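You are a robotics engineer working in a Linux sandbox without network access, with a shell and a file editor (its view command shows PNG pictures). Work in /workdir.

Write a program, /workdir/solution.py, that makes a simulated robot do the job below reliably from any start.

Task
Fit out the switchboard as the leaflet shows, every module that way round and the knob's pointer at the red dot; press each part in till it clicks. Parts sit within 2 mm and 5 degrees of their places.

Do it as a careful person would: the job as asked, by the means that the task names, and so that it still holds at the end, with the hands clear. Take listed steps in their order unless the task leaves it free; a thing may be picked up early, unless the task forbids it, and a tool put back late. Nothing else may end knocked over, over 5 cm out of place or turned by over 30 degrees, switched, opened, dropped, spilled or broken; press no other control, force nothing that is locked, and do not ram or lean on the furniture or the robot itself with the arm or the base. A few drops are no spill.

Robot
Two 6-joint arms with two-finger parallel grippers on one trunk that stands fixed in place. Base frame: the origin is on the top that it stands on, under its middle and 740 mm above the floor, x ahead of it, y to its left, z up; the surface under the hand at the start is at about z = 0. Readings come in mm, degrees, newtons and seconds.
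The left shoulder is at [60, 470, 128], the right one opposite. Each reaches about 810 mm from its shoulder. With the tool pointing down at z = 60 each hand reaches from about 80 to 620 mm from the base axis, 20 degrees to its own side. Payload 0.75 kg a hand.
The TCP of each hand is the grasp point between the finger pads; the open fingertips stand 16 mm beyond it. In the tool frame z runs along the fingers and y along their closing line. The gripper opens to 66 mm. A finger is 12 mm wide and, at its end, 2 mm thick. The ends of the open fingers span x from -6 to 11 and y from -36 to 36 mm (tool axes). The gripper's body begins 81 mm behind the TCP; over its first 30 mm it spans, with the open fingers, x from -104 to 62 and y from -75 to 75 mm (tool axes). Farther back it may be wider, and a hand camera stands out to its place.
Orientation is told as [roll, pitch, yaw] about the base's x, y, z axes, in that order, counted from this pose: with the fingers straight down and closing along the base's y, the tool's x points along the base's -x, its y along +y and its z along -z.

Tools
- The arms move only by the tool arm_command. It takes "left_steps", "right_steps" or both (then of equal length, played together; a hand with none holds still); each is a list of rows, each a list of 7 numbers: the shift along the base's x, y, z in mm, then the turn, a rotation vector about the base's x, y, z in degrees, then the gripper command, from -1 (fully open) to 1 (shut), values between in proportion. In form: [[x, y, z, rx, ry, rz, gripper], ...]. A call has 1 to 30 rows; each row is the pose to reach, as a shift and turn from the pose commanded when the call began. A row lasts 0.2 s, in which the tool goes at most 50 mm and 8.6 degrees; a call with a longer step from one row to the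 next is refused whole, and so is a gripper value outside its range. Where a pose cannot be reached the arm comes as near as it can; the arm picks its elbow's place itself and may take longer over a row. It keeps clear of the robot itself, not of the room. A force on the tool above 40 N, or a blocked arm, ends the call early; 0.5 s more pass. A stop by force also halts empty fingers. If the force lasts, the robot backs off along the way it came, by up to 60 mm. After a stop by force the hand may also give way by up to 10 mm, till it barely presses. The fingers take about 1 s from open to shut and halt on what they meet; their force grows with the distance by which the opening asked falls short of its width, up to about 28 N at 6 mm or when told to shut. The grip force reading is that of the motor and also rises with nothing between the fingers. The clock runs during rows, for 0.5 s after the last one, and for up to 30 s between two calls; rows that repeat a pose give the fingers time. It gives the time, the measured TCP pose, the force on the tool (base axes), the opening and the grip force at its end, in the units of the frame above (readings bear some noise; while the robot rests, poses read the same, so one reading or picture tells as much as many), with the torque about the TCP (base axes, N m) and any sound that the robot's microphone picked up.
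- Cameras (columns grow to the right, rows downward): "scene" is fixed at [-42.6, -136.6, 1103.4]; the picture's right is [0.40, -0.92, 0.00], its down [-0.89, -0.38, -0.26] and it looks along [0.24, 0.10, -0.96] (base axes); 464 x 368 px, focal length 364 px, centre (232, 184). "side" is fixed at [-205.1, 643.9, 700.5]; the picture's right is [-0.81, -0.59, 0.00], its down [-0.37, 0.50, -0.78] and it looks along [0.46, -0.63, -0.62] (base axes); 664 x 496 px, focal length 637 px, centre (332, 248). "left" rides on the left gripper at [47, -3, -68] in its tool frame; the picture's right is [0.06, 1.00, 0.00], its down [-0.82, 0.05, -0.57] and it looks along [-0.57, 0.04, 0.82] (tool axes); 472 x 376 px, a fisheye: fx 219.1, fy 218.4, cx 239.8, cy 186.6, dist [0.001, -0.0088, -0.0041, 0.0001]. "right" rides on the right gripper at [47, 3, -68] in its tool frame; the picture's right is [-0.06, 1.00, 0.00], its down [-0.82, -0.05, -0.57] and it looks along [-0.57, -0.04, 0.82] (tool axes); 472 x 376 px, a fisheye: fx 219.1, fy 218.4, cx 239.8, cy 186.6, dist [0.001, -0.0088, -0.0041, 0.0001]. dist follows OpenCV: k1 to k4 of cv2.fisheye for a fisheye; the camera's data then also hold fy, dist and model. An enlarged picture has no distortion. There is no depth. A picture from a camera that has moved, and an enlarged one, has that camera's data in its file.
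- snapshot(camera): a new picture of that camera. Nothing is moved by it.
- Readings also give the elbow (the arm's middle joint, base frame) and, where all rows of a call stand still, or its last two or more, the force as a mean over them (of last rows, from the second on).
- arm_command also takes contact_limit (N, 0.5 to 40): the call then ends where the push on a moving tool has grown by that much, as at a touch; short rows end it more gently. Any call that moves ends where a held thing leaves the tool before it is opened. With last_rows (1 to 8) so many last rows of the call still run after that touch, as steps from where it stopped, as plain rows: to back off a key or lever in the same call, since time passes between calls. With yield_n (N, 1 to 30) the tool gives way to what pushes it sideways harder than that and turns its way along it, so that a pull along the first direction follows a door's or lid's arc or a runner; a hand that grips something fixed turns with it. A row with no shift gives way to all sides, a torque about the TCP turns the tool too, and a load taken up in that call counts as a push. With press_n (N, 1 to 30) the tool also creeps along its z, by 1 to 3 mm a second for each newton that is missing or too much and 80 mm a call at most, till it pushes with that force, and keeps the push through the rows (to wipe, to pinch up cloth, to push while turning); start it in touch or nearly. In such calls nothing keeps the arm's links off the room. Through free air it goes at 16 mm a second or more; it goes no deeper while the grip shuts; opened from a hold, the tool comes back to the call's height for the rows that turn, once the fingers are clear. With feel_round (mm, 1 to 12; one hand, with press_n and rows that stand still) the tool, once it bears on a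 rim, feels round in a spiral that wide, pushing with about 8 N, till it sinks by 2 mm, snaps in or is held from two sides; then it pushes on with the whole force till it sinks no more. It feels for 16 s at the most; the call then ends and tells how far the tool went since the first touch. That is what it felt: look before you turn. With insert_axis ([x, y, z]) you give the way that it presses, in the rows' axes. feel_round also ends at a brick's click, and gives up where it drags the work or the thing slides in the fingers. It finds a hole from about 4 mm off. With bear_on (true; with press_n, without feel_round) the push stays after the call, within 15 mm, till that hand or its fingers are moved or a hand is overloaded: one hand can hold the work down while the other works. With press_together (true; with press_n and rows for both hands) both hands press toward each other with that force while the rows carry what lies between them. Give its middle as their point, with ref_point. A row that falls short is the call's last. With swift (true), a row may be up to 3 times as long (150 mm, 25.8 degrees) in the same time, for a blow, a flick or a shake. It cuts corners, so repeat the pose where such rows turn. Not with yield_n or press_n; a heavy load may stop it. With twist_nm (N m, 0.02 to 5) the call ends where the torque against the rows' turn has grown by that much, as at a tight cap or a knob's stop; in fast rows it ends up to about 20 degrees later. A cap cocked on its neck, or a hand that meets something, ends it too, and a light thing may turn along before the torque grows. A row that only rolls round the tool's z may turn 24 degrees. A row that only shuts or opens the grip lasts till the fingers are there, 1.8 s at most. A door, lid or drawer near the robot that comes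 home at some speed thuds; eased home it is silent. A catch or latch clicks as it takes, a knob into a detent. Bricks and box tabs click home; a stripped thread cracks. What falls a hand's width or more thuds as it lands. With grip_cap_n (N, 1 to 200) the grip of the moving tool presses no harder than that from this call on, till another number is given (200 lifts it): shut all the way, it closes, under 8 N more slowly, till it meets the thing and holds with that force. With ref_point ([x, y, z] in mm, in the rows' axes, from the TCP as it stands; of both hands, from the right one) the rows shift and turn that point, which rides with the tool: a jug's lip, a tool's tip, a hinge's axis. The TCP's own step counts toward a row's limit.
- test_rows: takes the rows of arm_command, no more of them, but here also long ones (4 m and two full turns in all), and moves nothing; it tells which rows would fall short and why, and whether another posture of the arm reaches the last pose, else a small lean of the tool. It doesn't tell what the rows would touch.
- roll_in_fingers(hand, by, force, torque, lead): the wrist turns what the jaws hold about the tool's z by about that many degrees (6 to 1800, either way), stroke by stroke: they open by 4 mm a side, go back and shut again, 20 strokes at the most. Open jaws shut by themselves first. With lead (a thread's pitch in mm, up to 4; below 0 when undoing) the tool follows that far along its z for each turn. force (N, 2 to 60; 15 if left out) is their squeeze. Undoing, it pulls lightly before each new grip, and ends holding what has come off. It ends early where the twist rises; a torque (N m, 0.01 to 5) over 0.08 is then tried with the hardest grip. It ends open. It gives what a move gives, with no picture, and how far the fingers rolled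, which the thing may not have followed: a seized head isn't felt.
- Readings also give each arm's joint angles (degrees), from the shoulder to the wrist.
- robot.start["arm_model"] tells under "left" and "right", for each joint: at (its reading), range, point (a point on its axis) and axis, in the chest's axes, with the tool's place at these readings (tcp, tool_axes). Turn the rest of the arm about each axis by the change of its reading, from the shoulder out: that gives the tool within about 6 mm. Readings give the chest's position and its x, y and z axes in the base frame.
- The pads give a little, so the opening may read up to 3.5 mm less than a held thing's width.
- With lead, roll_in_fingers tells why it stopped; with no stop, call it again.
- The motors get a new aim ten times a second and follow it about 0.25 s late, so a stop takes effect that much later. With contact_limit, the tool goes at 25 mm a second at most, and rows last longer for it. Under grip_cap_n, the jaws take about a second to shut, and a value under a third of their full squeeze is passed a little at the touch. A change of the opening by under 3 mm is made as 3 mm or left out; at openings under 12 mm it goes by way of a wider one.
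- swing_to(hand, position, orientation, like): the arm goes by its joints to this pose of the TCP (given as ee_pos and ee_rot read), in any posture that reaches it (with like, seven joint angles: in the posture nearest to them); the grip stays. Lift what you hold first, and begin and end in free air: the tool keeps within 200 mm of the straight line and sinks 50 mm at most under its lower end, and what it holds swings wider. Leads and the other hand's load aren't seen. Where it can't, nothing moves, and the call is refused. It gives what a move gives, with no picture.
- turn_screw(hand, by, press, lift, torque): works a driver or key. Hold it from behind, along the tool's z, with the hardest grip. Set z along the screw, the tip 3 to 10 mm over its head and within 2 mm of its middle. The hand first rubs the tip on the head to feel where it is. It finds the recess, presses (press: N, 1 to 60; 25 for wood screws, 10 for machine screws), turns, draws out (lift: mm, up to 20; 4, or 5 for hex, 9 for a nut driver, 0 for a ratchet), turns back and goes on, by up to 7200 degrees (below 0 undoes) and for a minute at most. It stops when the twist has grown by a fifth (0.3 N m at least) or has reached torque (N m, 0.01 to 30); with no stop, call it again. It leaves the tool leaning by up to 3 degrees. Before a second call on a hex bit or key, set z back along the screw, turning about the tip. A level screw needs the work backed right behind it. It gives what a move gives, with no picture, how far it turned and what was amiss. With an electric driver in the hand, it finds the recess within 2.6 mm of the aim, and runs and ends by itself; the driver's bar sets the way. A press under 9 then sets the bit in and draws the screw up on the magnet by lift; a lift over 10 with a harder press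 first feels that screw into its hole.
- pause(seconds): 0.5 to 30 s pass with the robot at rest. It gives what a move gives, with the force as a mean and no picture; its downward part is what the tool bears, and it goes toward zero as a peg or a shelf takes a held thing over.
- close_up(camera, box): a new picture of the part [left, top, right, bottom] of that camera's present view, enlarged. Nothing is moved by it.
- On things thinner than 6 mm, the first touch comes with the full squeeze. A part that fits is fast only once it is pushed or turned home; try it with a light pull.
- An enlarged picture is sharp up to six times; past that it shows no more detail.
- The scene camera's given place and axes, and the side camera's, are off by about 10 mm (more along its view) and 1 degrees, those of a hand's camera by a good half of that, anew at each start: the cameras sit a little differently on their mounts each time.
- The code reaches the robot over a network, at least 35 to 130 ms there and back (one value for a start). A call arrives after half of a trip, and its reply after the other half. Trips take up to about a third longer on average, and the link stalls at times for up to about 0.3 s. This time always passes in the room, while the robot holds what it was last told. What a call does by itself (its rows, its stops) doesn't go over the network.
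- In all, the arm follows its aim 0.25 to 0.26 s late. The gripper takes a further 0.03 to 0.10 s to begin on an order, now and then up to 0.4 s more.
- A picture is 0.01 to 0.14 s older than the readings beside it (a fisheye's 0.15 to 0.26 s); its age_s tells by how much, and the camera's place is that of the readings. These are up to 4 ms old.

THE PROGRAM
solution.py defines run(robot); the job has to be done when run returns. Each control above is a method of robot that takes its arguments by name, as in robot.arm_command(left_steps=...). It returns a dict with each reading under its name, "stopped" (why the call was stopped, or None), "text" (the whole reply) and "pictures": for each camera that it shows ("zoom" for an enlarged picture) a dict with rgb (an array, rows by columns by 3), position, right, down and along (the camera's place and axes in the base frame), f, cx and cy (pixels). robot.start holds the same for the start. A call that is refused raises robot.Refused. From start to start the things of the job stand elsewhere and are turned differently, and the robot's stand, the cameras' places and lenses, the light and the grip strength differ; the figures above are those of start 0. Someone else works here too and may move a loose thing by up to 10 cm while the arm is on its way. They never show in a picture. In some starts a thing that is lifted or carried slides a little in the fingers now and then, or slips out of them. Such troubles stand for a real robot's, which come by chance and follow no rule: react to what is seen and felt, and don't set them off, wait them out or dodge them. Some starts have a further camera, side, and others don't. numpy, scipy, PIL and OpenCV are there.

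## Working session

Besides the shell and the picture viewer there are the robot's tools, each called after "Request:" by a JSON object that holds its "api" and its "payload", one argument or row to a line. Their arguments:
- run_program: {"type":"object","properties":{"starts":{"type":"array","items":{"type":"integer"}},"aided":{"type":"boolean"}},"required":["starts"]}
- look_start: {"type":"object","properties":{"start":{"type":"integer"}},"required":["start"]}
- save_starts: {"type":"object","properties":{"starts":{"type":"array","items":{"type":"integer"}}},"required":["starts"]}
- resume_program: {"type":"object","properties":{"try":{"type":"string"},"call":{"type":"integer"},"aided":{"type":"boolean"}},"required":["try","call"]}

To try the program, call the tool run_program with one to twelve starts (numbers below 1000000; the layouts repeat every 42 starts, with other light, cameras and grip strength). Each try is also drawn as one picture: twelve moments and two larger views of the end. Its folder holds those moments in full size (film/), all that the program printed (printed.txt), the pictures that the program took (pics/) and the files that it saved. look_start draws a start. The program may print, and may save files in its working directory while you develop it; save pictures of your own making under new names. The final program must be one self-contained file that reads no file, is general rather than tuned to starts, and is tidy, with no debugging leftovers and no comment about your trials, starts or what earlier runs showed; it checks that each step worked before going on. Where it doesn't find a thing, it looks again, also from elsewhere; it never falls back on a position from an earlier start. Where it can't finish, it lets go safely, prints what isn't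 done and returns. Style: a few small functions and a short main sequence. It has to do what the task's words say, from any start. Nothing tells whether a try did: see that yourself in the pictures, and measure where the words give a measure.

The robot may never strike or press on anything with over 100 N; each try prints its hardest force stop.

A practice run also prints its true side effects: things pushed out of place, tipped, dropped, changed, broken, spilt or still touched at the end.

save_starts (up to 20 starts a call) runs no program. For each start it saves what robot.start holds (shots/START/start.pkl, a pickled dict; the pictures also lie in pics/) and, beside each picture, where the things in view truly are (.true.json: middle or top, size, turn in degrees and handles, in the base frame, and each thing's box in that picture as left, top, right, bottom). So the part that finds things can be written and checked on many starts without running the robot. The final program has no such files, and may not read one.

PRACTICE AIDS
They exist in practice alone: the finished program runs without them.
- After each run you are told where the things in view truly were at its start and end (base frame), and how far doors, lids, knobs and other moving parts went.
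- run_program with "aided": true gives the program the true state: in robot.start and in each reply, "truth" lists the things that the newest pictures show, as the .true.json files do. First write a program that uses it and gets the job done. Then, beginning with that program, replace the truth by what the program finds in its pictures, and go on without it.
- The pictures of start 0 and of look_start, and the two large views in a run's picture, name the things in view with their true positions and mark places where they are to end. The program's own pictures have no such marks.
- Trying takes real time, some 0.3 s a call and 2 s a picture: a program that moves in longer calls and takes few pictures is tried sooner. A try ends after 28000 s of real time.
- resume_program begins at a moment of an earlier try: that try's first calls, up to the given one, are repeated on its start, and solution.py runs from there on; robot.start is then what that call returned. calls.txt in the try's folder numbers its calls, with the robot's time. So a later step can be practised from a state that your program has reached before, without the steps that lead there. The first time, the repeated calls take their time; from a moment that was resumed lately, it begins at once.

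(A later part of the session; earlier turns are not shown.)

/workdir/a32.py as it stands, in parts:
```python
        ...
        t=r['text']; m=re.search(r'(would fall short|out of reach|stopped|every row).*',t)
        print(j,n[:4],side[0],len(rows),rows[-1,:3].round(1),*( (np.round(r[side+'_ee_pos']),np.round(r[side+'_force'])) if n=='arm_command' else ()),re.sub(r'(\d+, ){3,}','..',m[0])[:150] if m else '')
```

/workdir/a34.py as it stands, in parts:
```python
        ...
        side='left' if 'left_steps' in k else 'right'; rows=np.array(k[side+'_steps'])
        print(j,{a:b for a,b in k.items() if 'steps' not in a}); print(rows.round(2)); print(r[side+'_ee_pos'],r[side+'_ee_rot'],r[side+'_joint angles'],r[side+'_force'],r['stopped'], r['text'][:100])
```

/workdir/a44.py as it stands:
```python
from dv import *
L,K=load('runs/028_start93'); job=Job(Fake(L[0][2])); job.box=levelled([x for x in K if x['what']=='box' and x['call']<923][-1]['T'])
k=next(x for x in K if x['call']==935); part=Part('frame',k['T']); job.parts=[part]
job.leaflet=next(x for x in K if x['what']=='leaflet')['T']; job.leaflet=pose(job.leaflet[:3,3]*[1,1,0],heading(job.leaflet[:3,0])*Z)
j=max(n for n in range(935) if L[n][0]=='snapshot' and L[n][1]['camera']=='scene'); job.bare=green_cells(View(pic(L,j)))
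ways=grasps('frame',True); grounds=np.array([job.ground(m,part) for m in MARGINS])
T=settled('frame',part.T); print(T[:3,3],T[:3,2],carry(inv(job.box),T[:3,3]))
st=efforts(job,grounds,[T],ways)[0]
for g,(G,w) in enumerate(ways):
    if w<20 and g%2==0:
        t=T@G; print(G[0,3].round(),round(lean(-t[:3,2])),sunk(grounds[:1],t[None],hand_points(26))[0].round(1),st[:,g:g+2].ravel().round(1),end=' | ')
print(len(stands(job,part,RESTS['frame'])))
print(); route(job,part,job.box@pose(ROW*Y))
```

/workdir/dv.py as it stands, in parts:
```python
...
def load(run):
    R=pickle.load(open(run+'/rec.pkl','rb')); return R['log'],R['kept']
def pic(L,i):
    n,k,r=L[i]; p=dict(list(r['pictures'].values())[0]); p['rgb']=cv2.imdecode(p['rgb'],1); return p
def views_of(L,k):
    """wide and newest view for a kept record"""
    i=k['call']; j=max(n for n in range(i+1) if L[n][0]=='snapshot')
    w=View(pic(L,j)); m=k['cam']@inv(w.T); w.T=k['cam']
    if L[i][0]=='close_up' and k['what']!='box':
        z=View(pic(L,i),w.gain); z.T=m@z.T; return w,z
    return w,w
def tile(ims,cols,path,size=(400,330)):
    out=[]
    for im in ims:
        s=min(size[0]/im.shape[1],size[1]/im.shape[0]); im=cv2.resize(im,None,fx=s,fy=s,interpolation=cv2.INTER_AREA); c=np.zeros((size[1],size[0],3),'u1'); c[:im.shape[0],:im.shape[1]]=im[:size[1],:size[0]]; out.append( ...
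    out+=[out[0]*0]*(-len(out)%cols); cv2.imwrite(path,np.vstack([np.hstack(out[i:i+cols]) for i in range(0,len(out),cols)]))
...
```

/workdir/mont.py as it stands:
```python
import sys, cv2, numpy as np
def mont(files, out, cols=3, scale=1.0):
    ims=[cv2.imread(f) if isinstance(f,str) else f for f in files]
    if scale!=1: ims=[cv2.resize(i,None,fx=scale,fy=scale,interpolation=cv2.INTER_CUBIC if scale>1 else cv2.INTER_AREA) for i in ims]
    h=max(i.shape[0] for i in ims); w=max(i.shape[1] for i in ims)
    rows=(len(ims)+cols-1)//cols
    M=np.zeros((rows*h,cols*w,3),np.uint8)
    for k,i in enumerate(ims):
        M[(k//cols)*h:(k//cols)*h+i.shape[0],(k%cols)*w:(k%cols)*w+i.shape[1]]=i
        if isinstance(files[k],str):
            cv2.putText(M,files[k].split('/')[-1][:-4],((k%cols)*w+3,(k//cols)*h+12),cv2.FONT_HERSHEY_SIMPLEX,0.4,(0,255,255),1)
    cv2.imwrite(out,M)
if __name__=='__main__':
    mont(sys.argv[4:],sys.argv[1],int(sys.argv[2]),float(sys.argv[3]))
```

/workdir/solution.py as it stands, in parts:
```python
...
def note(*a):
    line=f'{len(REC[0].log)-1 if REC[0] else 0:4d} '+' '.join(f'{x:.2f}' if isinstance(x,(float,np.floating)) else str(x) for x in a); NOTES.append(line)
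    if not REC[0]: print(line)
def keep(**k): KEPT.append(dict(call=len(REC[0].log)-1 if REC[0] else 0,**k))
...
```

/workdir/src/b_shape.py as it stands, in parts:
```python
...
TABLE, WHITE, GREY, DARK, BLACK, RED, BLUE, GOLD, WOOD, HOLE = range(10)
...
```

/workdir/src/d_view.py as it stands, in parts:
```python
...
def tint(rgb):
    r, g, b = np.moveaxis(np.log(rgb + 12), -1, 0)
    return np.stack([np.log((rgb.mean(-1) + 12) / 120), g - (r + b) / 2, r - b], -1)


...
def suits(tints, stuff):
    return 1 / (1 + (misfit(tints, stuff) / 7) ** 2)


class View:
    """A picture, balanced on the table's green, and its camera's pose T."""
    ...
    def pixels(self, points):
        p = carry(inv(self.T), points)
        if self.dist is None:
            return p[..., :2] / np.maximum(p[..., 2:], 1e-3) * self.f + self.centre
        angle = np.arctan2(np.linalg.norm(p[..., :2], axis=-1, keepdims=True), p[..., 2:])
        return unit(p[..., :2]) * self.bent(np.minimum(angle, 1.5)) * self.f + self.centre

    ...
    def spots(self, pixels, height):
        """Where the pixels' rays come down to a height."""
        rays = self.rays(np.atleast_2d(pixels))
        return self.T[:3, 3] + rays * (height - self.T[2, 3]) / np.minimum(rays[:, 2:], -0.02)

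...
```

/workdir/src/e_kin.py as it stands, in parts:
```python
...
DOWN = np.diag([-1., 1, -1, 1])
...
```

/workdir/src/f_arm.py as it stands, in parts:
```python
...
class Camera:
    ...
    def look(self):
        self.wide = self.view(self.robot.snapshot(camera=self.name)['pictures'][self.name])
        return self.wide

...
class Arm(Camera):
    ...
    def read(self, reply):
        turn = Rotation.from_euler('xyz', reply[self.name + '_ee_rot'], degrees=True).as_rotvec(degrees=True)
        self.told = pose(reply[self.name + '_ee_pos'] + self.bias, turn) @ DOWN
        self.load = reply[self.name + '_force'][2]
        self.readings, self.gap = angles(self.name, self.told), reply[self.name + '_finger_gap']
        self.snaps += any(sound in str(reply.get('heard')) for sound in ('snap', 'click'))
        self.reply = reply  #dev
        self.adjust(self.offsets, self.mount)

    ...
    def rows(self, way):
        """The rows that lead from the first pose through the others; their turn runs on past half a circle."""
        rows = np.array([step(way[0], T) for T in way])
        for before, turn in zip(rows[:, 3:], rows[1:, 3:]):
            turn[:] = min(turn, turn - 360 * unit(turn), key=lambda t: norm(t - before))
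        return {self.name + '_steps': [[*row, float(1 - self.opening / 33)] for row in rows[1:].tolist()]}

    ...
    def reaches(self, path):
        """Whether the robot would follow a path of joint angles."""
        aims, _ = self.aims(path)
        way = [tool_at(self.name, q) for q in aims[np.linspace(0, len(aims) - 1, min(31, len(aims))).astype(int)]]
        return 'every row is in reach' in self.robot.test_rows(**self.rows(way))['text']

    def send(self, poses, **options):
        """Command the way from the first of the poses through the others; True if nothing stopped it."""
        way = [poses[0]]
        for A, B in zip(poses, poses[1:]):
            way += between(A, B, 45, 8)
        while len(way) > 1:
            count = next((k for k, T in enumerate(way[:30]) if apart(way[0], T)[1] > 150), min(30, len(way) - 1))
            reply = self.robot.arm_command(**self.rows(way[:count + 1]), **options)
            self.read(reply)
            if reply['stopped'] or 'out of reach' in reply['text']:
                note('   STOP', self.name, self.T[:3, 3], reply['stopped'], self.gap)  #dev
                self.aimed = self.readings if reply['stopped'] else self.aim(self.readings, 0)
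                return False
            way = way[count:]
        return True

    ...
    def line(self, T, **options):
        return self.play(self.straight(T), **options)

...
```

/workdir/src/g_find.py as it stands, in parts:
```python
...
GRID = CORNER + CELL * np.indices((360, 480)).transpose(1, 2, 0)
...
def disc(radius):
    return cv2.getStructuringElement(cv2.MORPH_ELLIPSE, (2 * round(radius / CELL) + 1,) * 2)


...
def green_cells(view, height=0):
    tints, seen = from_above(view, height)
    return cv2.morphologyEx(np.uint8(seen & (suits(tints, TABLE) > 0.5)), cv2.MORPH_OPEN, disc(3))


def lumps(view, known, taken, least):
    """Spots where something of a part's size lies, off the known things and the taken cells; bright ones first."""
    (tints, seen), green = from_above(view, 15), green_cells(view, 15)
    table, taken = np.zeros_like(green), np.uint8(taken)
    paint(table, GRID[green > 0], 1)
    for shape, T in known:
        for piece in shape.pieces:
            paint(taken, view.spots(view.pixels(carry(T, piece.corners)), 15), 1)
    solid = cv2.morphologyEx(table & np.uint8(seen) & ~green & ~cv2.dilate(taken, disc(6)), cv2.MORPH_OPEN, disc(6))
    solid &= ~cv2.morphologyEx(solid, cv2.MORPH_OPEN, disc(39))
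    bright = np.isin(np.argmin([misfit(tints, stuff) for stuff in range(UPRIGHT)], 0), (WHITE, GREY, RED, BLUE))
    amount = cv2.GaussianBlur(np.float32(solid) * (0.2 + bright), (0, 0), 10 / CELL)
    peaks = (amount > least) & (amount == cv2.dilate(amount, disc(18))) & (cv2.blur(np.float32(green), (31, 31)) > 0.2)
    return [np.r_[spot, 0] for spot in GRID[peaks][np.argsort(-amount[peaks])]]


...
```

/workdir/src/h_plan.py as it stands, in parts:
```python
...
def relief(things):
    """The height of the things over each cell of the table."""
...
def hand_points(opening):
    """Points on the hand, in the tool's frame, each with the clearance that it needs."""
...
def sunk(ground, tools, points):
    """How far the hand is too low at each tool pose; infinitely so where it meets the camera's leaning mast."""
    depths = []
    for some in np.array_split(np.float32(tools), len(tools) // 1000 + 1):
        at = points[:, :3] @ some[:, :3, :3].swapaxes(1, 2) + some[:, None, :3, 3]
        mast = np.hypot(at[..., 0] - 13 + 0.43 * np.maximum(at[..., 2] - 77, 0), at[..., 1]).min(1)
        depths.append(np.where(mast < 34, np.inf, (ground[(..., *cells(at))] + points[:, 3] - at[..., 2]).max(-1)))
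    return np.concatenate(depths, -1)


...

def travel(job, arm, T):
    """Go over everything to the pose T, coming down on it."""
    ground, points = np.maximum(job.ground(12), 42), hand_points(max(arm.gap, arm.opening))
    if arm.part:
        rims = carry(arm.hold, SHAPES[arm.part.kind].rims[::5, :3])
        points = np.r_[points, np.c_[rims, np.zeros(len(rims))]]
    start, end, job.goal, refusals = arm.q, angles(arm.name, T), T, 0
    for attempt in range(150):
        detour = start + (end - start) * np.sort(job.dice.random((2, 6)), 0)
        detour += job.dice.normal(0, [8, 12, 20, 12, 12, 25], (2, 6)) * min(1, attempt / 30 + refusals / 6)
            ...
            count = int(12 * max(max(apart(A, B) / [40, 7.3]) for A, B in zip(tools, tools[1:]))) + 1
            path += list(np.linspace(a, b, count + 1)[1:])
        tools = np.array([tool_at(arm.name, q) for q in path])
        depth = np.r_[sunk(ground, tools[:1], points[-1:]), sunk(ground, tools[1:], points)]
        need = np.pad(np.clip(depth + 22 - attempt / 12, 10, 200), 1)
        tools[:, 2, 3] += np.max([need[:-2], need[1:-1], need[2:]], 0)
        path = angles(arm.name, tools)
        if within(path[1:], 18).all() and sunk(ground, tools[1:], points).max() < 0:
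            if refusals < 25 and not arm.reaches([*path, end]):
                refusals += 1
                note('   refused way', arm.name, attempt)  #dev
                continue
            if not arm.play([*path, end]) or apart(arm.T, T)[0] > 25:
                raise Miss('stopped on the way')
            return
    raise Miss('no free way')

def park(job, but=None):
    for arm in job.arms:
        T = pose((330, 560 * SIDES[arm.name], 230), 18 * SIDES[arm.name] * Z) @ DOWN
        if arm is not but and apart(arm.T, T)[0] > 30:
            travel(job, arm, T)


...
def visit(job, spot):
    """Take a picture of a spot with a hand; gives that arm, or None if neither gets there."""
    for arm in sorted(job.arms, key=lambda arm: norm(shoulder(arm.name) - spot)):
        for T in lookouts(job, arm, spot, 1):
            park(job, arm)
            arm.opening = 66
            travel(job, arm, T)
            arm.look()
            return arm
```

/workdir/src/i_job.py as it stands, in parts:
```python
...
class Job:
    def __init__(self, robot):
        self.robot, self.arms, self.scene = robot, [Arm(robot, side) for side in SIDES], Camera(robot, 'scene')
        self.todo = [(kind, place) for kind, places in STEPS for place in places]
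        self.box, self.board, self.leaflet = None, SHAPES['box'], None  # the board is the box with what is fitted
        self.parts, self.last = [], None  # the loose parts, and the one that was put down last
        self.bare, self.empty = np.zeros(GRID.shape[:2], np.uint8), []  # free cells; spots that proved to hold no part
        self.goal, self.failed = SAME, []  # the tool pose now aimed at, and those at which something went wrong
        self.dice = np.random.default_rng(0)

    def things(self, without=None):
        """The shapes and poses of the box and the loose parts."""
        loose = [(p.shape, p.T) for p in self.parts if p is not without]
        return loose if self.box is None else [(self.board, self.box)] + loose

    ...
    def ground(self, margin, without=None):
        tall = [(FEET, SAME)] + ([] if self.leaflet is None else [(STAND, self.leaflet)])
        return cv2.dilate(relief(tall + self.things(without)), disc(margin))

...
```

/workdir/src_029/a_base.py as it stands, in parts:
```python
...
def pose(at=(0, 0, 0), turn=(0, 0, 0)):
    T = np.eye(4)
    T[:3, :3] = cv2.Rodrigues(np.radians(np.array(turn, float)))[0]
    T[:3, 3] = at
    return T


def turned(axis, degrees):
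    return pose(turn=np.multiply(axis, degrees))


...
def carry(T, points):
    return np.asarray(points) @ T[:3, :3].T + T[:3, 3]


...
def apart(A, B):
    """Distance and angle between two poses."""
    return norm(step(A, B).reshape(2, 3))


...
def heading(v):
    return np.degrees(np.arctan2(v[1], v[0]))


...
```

Request:
{"api": "run_program", "payload": {
  "starts": [92,93,95],
  "aided": true
}}

```text
start 92: the program ran to its end; ended at 1627 s after 1228 calls; force stops 0; side effects: none; picture: runs/029_start92/film.png
truly, at the start (base frame, mm): switch box middle [231.0, 0.0, 20.0], turned -90.0 degrees; light switch module middle [156.0, -164.0, 10.0], turned -176.0 degrees; light switch module middle [230.0, 170.0, 10.0], turned -119.0 degrees; light switch module middle [92.0, 242.0, 10.0], turned -133.0 degrees; bell push module middle [237.0, -297.0, 15.0], turned -87.0 degrees; light switch module middle [82.0, 162.0, 10.0], turned 174.0 degrees; light switch module middle [140.0, -259.0, 10.0], turned 160.0 degrees; fan regulator module middle [261.0, 323.0, 20.0], turned 177.0 degrees; fuse module middle [70.0, -126.0, 15.0], turned -5.0 degrees; power switch module middle [153.0, 317.0, 10.0], turned 140.0 degrees; socket module middle [262.0, -228.0, 15.0], turned 103.0 degrees; power switch module middle [-54.0, -207.0, 10.0], turned 45.0 degrees; socket module middle [88.0, 51.0, 15.0], turned -162.0 degrees; regulator knob middle [159.0, -348.0, 9.0], turned -135.0 degrees; cover frame middle [387.0, 259.0, 8.0], turned -101.0 degrees; cover frame middle [352.0, -298.0, 12.0], turned -88.0 degrees
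truly, at the end (base frame, mm): switch box middle [231.0, 0.0, 20.0], turned -90.0 degrees; light switch module middle [263.0, -11.0, 35.0], turned -90.0 degrees; light switch module middle [263.0, 57.0, 35.0], turned -90.0 degrees; light switch module middle [264.0, 79.0, 35.0], turned -90.0 degrees; bell push module middle [263.0, 12.0, 35.0], turned -90.0 degrees; light switch module middle [263.0, 34.0, 35.0], turned -90.0 degrees; light switch module middle [263.0, -33.0, 35.0], turned -90.0 degrees; fan regulator module middle [263.0, -67.0, 40.0], turned -90.0 degrees; fuse module middle [177.0, 68.0, 35.0], turned -90.0 degrees; power switch module middle [177.0, 34.0, 35.0], turned -90.0 degrees; socket module middle [177.0, -67.0, 35.0], turned -90.0 degrees; power switch module middle [177.0, -33.0, 35.0], turned -90.0 degrees; socket module middle [177.0, 0.0, 35.0], turned -90.0 degrees; regulator knob middle [263.0, -67.0, 58.0], turned -90.0 degrees; cover frame middle [177.0, 0.0, 44.0], turned -90.0 degrees; cover frame middle [263.0, 0.0, 44.0], turned -90.0 degrees
real 2257 cpu 287 fitted 15 misses 9

start 93: the program ran to its end; ended at 1535 s after 1069 calls; force stops 0; side effects: none; picture: runs/029_start93/film.png
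truly, at the start (base frame, mm): switch box middle [329.0, -12.0, 20.0], turned -101.0 degrees; light switch module middle [110.0, -140.0, 15.0], turned -76.0 degrees; light switch module middle [299.0, 167.0, 15.0], turned -86.0 degrees; light switch module middle [118.0, 150.0, 10.0], turned 54.0 degrees; bell push module middle [243.0, -327.0, 15.0], turned -81.0 degrees; light switch module middle [1.0, 129.0, 10.0], turned -4.0 degrees; light switch module middle [244.0, -228.0, 15.0], turned -118.0 degrees; fan regulator module middle [233.0, 305.0, 20.0], turned -64.0 degrees; fuse module middle [-22.0, -122.0, 15.0], turned 2.0 degrees; power switch module middle [93.0, 331.0, 10.0], turned 30.0 degrees; socket module middle [313.0, -207.0, 15.0], turned -71.0 degrees; power switch module middle [153.0, -337.0, 10.0], turned -36.0 degrees; socket module middle [220.0, 182.0, 15.0], turned 4.0 degrees; regulator knob middle [250.0, -379.0, 9.0], turned -96.0 degrees; cover frame middle [391.0, 294.0, 12.0], turned -86.0 degrees; cover frame middle [417.0, -290.0, 8.0], turned -102.0 degrees
truly, at the end (base frame, mm): switch box middle [329.0, -12.0, 20.0], turned -101.0 degrees; light switch module middle [358.0, -29.0, 35.0], turned -101.0 degrees; light switch module middle [376.0, 59.0, 35.0], turned -101.0 degrees; light switch module middle [372.0, 37.0, 35.0], turned -101.0 degrees; bell push module middle [363.0, -7.0, 35.0], turned -101.0 degrees; light switch module middle [367.0, 15.0, 36.0], turned -101.0 degrees; light switch module middle [354.0, -51.0, 35.0], turned -101.0 degrees; fan regulator module middle [348.0, -85.0, 40.0], turned -101.0 degrees; fuse module middle [289.0, 64.0, 35.0], turned -101.0 degrees; power switch module middle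 [283.0, 31.0, 35.0], turned -100.0 degrees; socket module middle [263.0, -68.0, 35.0], turned -101.0 degrees; power switch module middle [270.0, -35.0, 35.0], turned -101.0 degrees; socket module middle [276.0, -2.0, 35.0], turned -101.0 degrees; regulator knob middle [348.0, -85.0, 58.0], turned -102.0 degrees; cover frame middle [276.0, -2.0, 44.0], turned -101.0 degrees; cover frame middle [361.0, -18.0, 44.0], turned -101.0 degrees
real 2040 cpu 255 fitted 15 misses 6

start 95: the program ran to its end; ended at 3455 s after 2530 calls; force stops 1, the hardest at 84 N; side effects: none; picture: runs/029_start95/film.png
truly, at the start (base frame, mm): switch box middle [195.0, 24.0, 20.0], turned -175.0 degrees; light switch module middle [142.0, -166.0, 10.0], turned -128.0 degrees; light switch module middle [223.0, 212.0, 10.0], turned -3.0 degrees; light switch module middle [5.0, 322.0, 10.0], turned -35.0 degrees; bell push module middle [103.0, -233.0, 15.0], turned -96.0 degrees; light switch module middle [-22.0, 132.0, 10.0], turned 135.0 degrees; light switch module middle [201.0, -223.0, 15.0], turned -90.0 degrees; fan regulator module middle [181.0, 324.0, 20.0], turned -86.0 degrees; fuse module middle [-41.0, -165.0, 15.0], turned -108.0 degrees; power switch module middle [106.0, 300.0, 15.0], turned -76.0 degrees; socket module middle [233.0, -130.0, 15.0], turned -13.0 degrees; power switch module middle [-53.0, -226.0, 15.0], turned -87.0 degrees; socket module middle [101.0, 215.0, 15.0], turned -87.0 degrees; regulator knob middle [172.0, -307.0, 9.0], turned -47.0 degrees; cover frame middle [289.0, 278.0, 12.0], turned -87.0 degrees; cover frame middle [305.0, -295.0, 12.0], turned -81.0 degrees
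truly, at the end (base frame, mm): switch box middle [194.0, 24.0, 20.0], turned -175.0 degrees; light switch module middle [231.0, -4.0, 36.0], turned -175.0 degrees; light switch module middle [123.0, 68.0, 39.0], turned -86.0 degrees; light switch module middle [276.0, -1.0, 35.0], turned -174.0 degrees; bell push module middle [103.0, -233.0, 15.0], turned -96.0 degrees; light switch module middle [253.0, -3.0, 35.0], turned -175.0 degrees; light switch module middle [186.0, -8.0, 35.0], turned -175.0 degrees; fan regulator module middle [181.0, 324.0, 20.0], turned -86.0 degrees; fuse module middle [-41.0, -165.0, 15.0], turned -108.0 degrees; power switch module middle [106.0, 300.0, 15.0], turned -76.0 degrees; socket module middle [233.0, -130.0, 15.0], turned -13.0 degrees; power switch module middle [-53.0, -226.0, 15.0], turned -87.0 degrees; socket module middle [101.0, 215.0, 15.0], turned -87.0 degrees; regulator knob middle [172.0, -307.0, 9.0], turned -47.0 degrees; cover frame middle [289.0, 278.0, 12.0], turned -87.0 degrees; cover frame middle [305.0, -295.0, 12.0], turned -81.0 degrees
Not done: light, regulator, bell, socket, socket, power, power, fuse, knob, frame, frame
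real 4994 cpu 1518 fitted 4 misses 50
```

```bash
cd /workdir; for d in runs/029_*; do cp solution.py $d/; done; cp -r src src_029; grep -B7 -A3 "84 N" runs/029_start95/notes.txt | grep -v poor | cut -c1-190; grep MISS runs/029_start95/notes.txt | cut -c6-40 | sort | uniq -c; grep -c STOP runs/029_start95/notes.txt
```

```text
1350   search light [522 339   0]
1356   lump left [519 282] socket [500. 276.  23.] 78 3 0.25
1357   lump left [567 291] bell [605. 285.  22.] 78 74 0.00
1357   search light [-63  87   0]
1361   search light [-78 303   0]
1365   lump left [ 15 399] fuse [ 29. 392.  15.] 180 -179 0.33
1365   search light [552 189   0]
1367    STOP left [547.26 369.08 144.8 ] stopped in row 30 (left hand): the force on the tool passed its limit at 84 N (the readings are from after the stop); the commanded pose is now the m
1367 MISS stopped on the way 
1371 box [188.64  35.06  40.03] -174.16 0.97
1373   frame 779 [762.45 524.12   3.56] 0.10
      2 MISS dropped 
      8 MISS it is not where it was 
      1 MISS no way to bring it 
      7 MISS not found 
     32 MISS stopped on the way 
32
```

```bash
cd /workdir; grep STOP runs/029_start95/notes.txt | cut -c1-125 | sed -n '1,5p;30,32p'; grep -B3 "STOP" runs/029_start95/notes.txt | sed -n '8,12p' | cut -c1-100; cat > a45.py <<'E'
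from dv import *
L,K=load('runs/029_start95')
lf=next(x for x in K if x['what']=='leaflet')['T']; print('leaflet',lf[:3,3],heading(lf[:3,0]))
for c in range(1362,1372):
    n,k,r=L[c]
    if n=='arm_command': 
        side=list(k)[0][:-6]; rows=np.array(k[side+'_steps']); print(c,side,len(rows),rows[-1].round(),np.round(r[side+'_ee_pos']),np.round(r[side+'_ee_rot']),np.round(r[side+'_joint angles']),np.round(r[side+'_force']))
    else: print(c,n,r['text'][:60].replace('\n',' '))
ims=[]
for c in (1370,): 
    if L[c][0]=='snapshot': ims.append(pic(L,c)['rgb'][...,::-1])
ims.append(cv2.imread('shots/11/pics/000_side.png') if glob.glob('shots/11/pics/000_side.png') else ims[0])
tile(ims,2,'v/a.png',(560,420))
E
python3 a45.py; grep -h "STOP" runs/02[2-9]_*/notes.txt | grep -v "held thing" | cut -c1-5 | wc -l; grep -c "STOP" runs/02[2-9]_*/notes.txt | grep -v ":0"
```

```text
1367    STOP left [547.26 369.08 144.8 ] stopped in row 30 (left hand): the force on the tool passed its limit at 84 N (the r
1762    STOP left [-42.37 100.77 292.51] None 65.90
1788    STOP left [-42.08 101.78 291.59] None 65.90
1814    STOP left [-42.08 102.18 291.69] None 65.90
1840    STOP left [-42.09 102.28 291.88] None 65.90
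2478    STOP left [-41.91 104.49 296.5 ] None 65.90
2504    STOP left [-41.81 104.49 296.5 ] None 65.90
2530    STOP left [-41.81 104.49 296.59] None 65.90
1760    refused way left 41
1762    STOP left [-42.37 100.77 292.51] None 65.90
--
1785    refused way left 40
1786    refused way left 42
leaflet [361.83  79.82   2.71] 7.269665641422441
1362 test_rows every row is in reach
1363 left 11 [ 32. 223.  -3.  38.   2. -10.  -1.] [-59. 314. 123.] [ -16.   18. -133.] [117. -12.   0. 128.  10.  86. -16.] [-1. -3.  2.]
1364 snapshot taken
1365 close_up 2.57 times; it has an f, cx and cy of its own
1366 test_rows every row is in reach
1367 left 30 [632.  53.  12. -26.   1. 114.  -1.] [552. 367. 138.] [-23.  -0. -20.] [  3.  35.   0.  59.  22.  93. -17.] [2. 2. 6.]
1368 test_rows every row is in reach
1369 left 14 [-218.  198.   99.   26.   -2.   39.   -1.] [338. 564. 243.] [ 3. -3. 19.] [-16. -14.   0. 103.  -3.  89.   3.] [8. 2. 5.]
1370 snapshot taken
1371 close_up 3.64 times; it has an f, cx and cy of its own
147
runs/022_start54/notes.txt:3
runs/022_start61/notes.txt:1
runs/023_start78/notes.txt:1
runs/026_start80/notes.txt:1
runs/026_start81/notes.txt:2
runs/027_start88/notes.txt:35
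runs/027_start92/notes.txt:8
runs/027_start94/notes.txt:1
runs/028_start87/notes.txt:1
runs/028_start92/notes.txt:39
runs/028_start95/notes.txt:29
runs/029_start95/notes.txt:32
```

View /workdir/v/a.png

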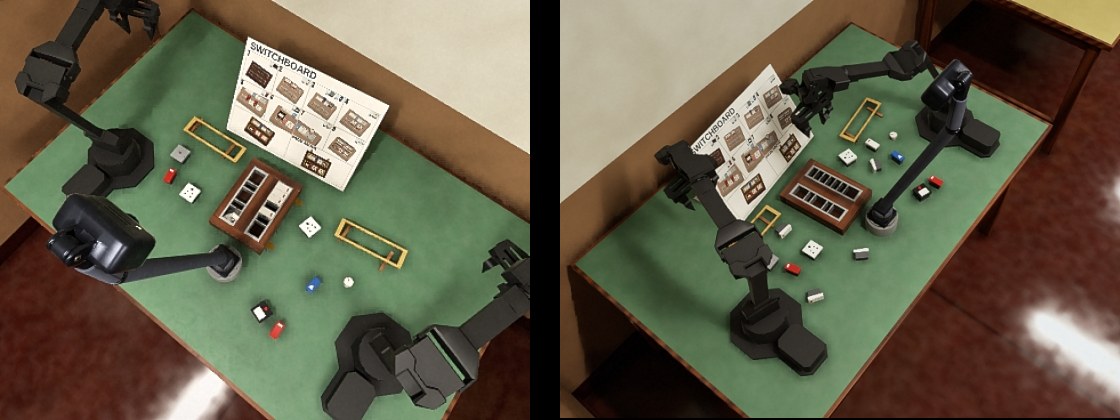

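```bash
cd /workdir; cat > a46.py <<'E'
from dv import *
def edge(view):
    g=green_cells(view); n,lab,st,_=cv2.connectedComponentsWithStats(g); big=np.isin(lab,np.flatnonzero(st[:,4]>300)[1:])
    (c,s,a)=cv2.minAreaRect(np.float32(GRID[big])); pts=GRID[big]
    best=min(range(-20,21),key=lambda a: np.ptp(pts@turned(Z,a)[:2,0])); n=turned(Z,best)[:2,0]
    return best,(pts@n).max(),(pts@n).min(),n
out=[]
for d in sorted(glob.glob('runs/02[236]_*'))+['runs/029_start95']:
    L,K=load(d); lf=next(x for x in K if x['what']=='leaflet')['T']
    j=next(n for n in range(1,len(L)) if L[n][0]=='snapshot' and L[n][1]['camera']=='scene'); a,far,near,n=edge(View(pic(L,j)))
    worst=-1e9
    for c,(nm,k,r) in enumerate(L):
        if nm=='arm_command':
            side=list(k)[0][:-6]; T=pose(r[side+'_ee_pos'],Rotation.from_euler('xyz',r[side+'_ee_rot'],degrees=True).as_rotvec(degrees=True))@DOWN
            x=(carry(T,hand_points(r[side+'_finger_gap'])[:,:3])[:,:2]@n).max()-far
            worst=max(worst,x)
            if d.endswith('29_start95') and c==1367: print('at the stop',round(x))
    out.append(f"{d[-2:]}:{a},{far:.0f},{far-near:.0f},{far-lf[:2,3]@n:.0f},{heading(lf[:3,0])-a:.0f},{worst:.0f}")
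print('start: yaw,far,depth,far-leaflet,dyaw,hand beyond');print('  '.join(out))
L,K=load('runs/029_start95')
for c in [c for c in range(1720,1764) if L[c][0]=='arm_command']:
    n,k,r=L[c]; side=list(k)[0][:-6]; print(c,side,len(k[side+'_steps']),np.round(r[side+'_ee_pos']),np.round(r[side+'_joint angles']))
import re
for c in (1761,1762,1763): print(c,re.sub(r'(\d+, ){3,}','..',' '.join(l for l in L[c][2]['text'].split('\n') if 'reach' in l or 'short' in l))[:330])
E
python3 a46.py
```

```text
at the stop 40
start: yaw,far,depth,far-leaflet,dyaw,hand beyond
54:3,781,866,239,-2,-217  55:0,789,867,231,-7,-179  56:-1,795,868,261,-3,-248  57:-1,819,890,273,8,-294  58:0,759,885,273,1,-248  59:-1,815,887,269,1,-243  61:1,803,880,280,7,-262  62:0,825,888,253,-12,-241  63:1,762,876,233,8,-239  64:0,783,861,251,10,-207  65:1,798,871,249,7,-218  66:-2,720,874,243,-4,-119  67:0,810,876,240,-5,-212  68:0,702,879,241,1,-169  69:0,762,876,265,10,-216  70:1,778,854,218,9,-226  71:-1,806,870,262,-11,-214  72:1,769,861,231,8,-210  73:-1,783,877,254,0,-219  74:0,768,879,245,-2,-245  75:2,758,855,244,-0,-200  76:1,784,869,240,-15,-248  77:0,813,885,277,-3,-243  78:-1,751,863,243,4,-128  60:0,819,879,282,8,-295  61:1,803,880,280,7,-263  79:-1,798,878,248,12,-254  80:1,788,878,268,-1,-215  81:0,777,867,287,4,-197  82:0,837,891,314,-1,-259  83:-1,817,876,225,1,-190  84:0,693,879,230,-6,-173  85:0,807,882,256,-4,-201  86:0,825,897,303,2,-307  89:0,810,885,279,-2,-241  96:0,795,879,256,1,-231  95:0,636,870,274,7,40
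1721 left 16 [338. 566. 229.] [-18. -13.   0. 104.  -2.  88.   2.]
1723 right 9 [ 210. -573.  153.] [-35. -22.   0. 128.   0.  88.  -4.]
1729 right 9 [ 330. -559.  231.] [-19. -14.   0. 105.   1.  90.  -1.]
1731 left 12 [508. 396. 137.] [ 2. 17.  0. 87. 17. 73. -5.]
1761 left 30 [148.  92. 236.] [75.  2.  0. 86.  4. 87. -8.]
1762 left 20 [-44.  94. 293.] [112.   3.   0.  75. -14.  96.  -8.]
1761 
1762 left hand out of reach, approached as far as the arm can: row 15 (row 15: the arm would meet the robot's body; short by 15.0 mm and 0.0 degrees)
1763 left hand would fall short: row 1 (row 1: the arm would meet the robot's body; short by 8.0 mm and 1.0 degrees; another posture of the arm reaches the last pose)
```

```bash
cd /workdir; python3 - <<'E'
import glob
for d in sorted(glob.glob('runs/02[236]_*')):
    n=m=0
    for l in open(d+'/notes.txt'):
        n=n+1 if 'refused way' in l else 0; m=max(m,n)
    if m>3: print(d[-11:],m,end='; ')
def sub(f,a,b,n=1):
    s=open('src/'+f).read(); assert s.count(a)==n,(f,a,s.count(a)); open('src/'+f,'w').write(s.replace(a,b))
sub('h_plan.py','''def travel(job, arm, T):
    """Go over everything to the pose T, coming down on it."""''','''def travel(job, arm, T, insist=False):
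    """Go over everything to the pose T, coming down on it; with `insist`, even if the arm may fall short on the way."""''')
sub('h_plan.py','''            if refusals < 25 and not arm.reaches([*path, end]):''','''            if not (insist and refusals >= 25 or arm.reaches([*path, end])):''')
sub('h_plan.py','''        if arm is not but and apart(arm.T, T)[0] > 30:
            travel(job, arm, T)''','''        if arm is not but and apart(arm.T, T)[0] > 30:
            travel(job, arm, T, insist=True)''')
sub('h_plan.py','''            arm.opening = 66
            travel(job, arm, T)
            arm.look()
            return arm''','''            arm.opening = 66
            with suppress(Miss):
                travel(job, arm, T)
                arm.look()
                return arm''')
sub('i_job.py','''        return cv2.dilate(relief(tall + self.things(without)), disc(margin))''','''        wall = np.float32(GRID[..., 0] > self.wall) * 2000
        return cv2.dilate(np.maximum(relief(tall + self.things(without)), wall), disc(margin))''')
sub('i_job.py','''        self.parts, self.last = [], None''','''        self.wall = far_edge(View(robot.start['pictures']['scene'])) - 25  # the hands stay short of this x
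        self.parts, self.last = [], None''')
sub('g_find.py','''def lumps(view''','''def far_edge(view):
    """How far ahead the table reaches; a wall stands behind it."""
    top = cv2.morphologyEx(green_cells(view), cv2.MORPH_OPEN, disc(9))
    return GRID[top > 0, 0].max(initial=600)


def lumps(view''')
E
cat > a47.py <<'E'
from dv import *
print([ (s,int(far_edge(View(pickle.load(open(f'shots/{s}/start.pkl','rb'))['pictures']['scene'])))) for s in range(42)])
fs=[f for f in sorted(glob.glob('shots/*/pics/000_side.png'))][::2][:12]
tile([cv2.imread(f) for f in fs],6,'v/a.png',(230,172))
E
python3 a47.py
```

```text
026_start83 4; 026_start84 9; [(0, 687), (1, 801), (2, 798), (3, 813), (4, 813), (5, 780), (6, 801), (7, 753), (8, 618), (9, 735), (10, 657), (11, 639), (12, 807), (13, 798), (14, 768), (15, 783), (16, 756), (17, 777), (18, 801), (19, 804), (20, 819), (21, 777), (22, 798), (23, 804), (24, 735), (25, 783), (26, 699), (27, 783), (28, 807), (29, 771), (30, 792), (31, 765), (32, 726), (33, 789), (34, 825), (35, 822), (36, 783), (37, 795), (38, 792), (39, 780), (40, 777), (41, 798)]
```

View /workdir/v/a.png

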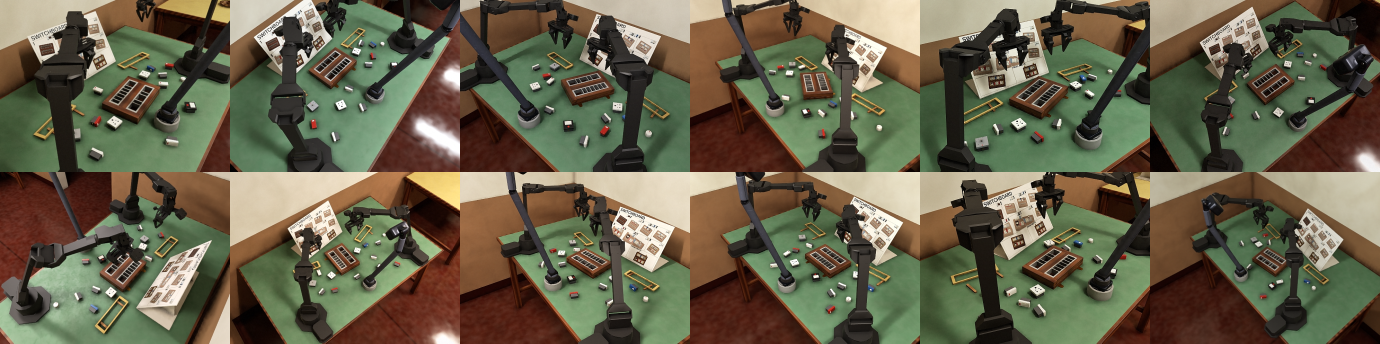

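```bash
cd /workdir; python3 - <<'E'
from dv import *
out=[]
for s in range(42):
    v=View(pickle.load(open(f'shots/{s}/start.pkl','rb'))['pictures']['scene'])
    g=cv2.morphologyEx(np.uint8(suits(tint(v.rgb),TABLE)>0.5),cv2.MORPH_OPEN,np.ones((5,5))); r,c=np.nonzero(g); p=v.spots(np.c_[c,r],0)
    k=p[:,1].argmax(); out.append(f"{p[:,1].max():.0f}{'' if 4<c[k]<v.size[0]-5 and 4<r[k] else '+'}/{p[:,1].min():.0f}")
print(' '.join(out))
out=[]
for d in sorted(glob.glob('runs/02[3679]_*')):
    L,K=load(d); lo=hi=0
    for nm,k,r in L:
        if nm=='arm_command':
            side=list(k)[0][:-6]; T=pose(r[side+'_ee_pos'],Rotation.from_euler('xyz',r[side+'_ee_rot'],degrees=True).as_rotvec(degrees=True))@DOWN
            y=carry(T,hand_points(66)[::3,:3])[:,1]; lo,hi=min(lo,y.min()),max(hi,y.max())
    out.append(f'{hi:.0f}/{lo:.0f}')
print(' '.join(out))
E
```

```text
624/-727 540/-721 703+/-598 639/-753 641/-571 747/-538 639/-703 710+/-652 666/-575 696/-687 675/-682 684/-695 613/-763 635+/-662 738/-636 752/-627 693/-680 711/-471 576+/-661 751+/-637 752/-642 657+/-709 614/-755 754+/-646 705+/-685 750+/-620 743+/-606 692/-640 735+/-606 647+/-728 648/-730 645+/-602 675+/-625 620/-742 621/-718 643/-740 625/-682 537+/-653 589+/-720 612/-765 718+/-592 670/-712
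638/-639 694/-641 634/-641 633/-642 635/-638 637/-645 633/-642 634/-642 635/-644 633/-645 633/-641 634/-646 632/-641 636/-640 633/-642 637/-645 631/-639 633/-642 635/-754 632/-642 635/-640 633/-643 634/-641 635/-643 632/-730 632/-645 771/-753 632/-641 876/-744 637/-738 636/-641 632/-643 636/-639 635/-641 636/-754
```

```bash
cd /workdir; python3 - <<'E'
from dv import *
fs=[f for f in sorted(glob.glob('shots/*/pics/000_side.png'))][::2][:12]; ims=[]
for i in (2,8,11):
    s=fs[i].split('/')[1]; st=pickle.load(open(f'shots/{s}/start.pkl','rb')); v=View(st['pictures']['side']); far=far_edge(View(st['pictures']['scene']))
    im=st['pictures']['side']['rgb'][...,::-1].copy()
    for y in range(600,1301,100):
        u=v.pixels(np.array([[far+45,y,0],[far+45,y,250.]])).astype(int); cv2.line(im,tuple(u[0]),tuple(u[1]),(255,0,255),1); cv2.putText(im,str(y//100),tuple(u[0]),0,0.6,(0,255,255),2)
    ims.append(im[:300,:450])
tile(ims,3,'v/a.png',(450,300))
E
```

```text
(no output)
```

View /workdir/v/a.png

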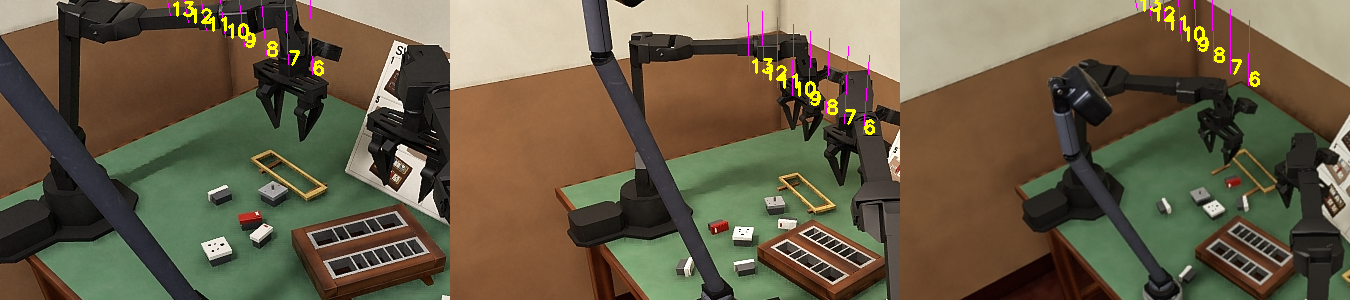

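```bash
cd /workdir; python3 - <<'E'
def sub(f,a,b,n=1):
    s=open('src/'+f).read(); assert s.count(a)==n,(f,a,s.count(a)); open('src/'+f,'w').write(s.replace(a,b))
sub('h_plan.py','''    """How far the hand is too low at each tool pose; infinitely so where it meets the camera's leaning mast."""''','''    """How far the hand is too low at each tool pose; infinitely so at the camera's leaning mast, or far aside."""''')
sub('h_plan.py','''        depths.append(np.where(mast < 34, np.inf, (ground''','''        barred = (mast < 34) | (np.abs(at[..., 1]).max(1) > 780)
        depths.append(np.where(barred, np.inf, (ground''')
E
./make.sh final; awk 'length>120' solution.py | wc -l; grep -c "note(\|keep(\|#dev\|open(" solution.py; python3 a44.py | tail -1; cp -r src src_030; cp solution.py final_030.py; sed -n '/^def travel/,/^def park/p' solution.py
```

```text
1589 solution.py
0
0
  route frame right cost 1.60 5.30 lean 28.00 [150.  60.   0.]
def travel(job, arm, T, insist=False):
    """Go over everything to the pose T, coming down on it; with `insist`, even if the arm may fall short on the way."""
    ground, points = np.maximum(job.ground(12), 42), hand_points(max(arm.gap, arm.opening))
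    if arm.part:
        rims = carry(arm.hold, SHAPES[arm.part.kind].rims[::5, :3])
        points = np.r_[points, np.c_[rims, np.zeros(len(rims))]]
    start, end, job.goal, refusals = arm.q, angles(arm.name, T), T, 0
    for attempt in range(150):
        detour = start + (end - start) * np.sort(job.dice.random((2, 6)), 0)
        detour += job.dice.normal(0, [8, 12, 20, 12, 12, 25], (2, 6)) * min(1, attempt / 30 + refusals / 6)
        corners, path = [start, *detour[:2 * (attempt > 0)], end], [start]
        for a, b in zip(corners, corners[1:]):
            tools = [tool_at(arm.name, q) for q in np.linspace(a, b, 13)]
            count = int(12 * max(max(apart(A, B) / [40, 7.3]) for A, B in zip(tools, tools[1:]))) + 1
            path += list(np.linspace(a, b, count + 1)[1:])
        tools = np.array([tool_at(arm.name, q) for q in path])
        depth = np.r_[sunk(ground, tools[:1], points[-1:]), sunk(ground, tools[1:], points)]
        need = np.pad(np.clip(depth + 22 - attempt / 12, 10, 200), 1)
        tools[:, 2, 3] += np.max([need[:-2], need[1:-1], need[2:]], 0)
        path = angles(arm.name, tools)
        if within(path[1:], 18).all() and sunk(ground, tools[1:], points).max() < 0:
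            if not (insist and refusals >= 25 or arm.reaches([*path, end])):
                refusals += 1
                continue
            if not arm.play([*path, end]) or apart(arm.T, T)[0] > 25:
                raise Miss('stopped on the way')
            return
    raise Miss('no free way')


def park(job, but=None):
```

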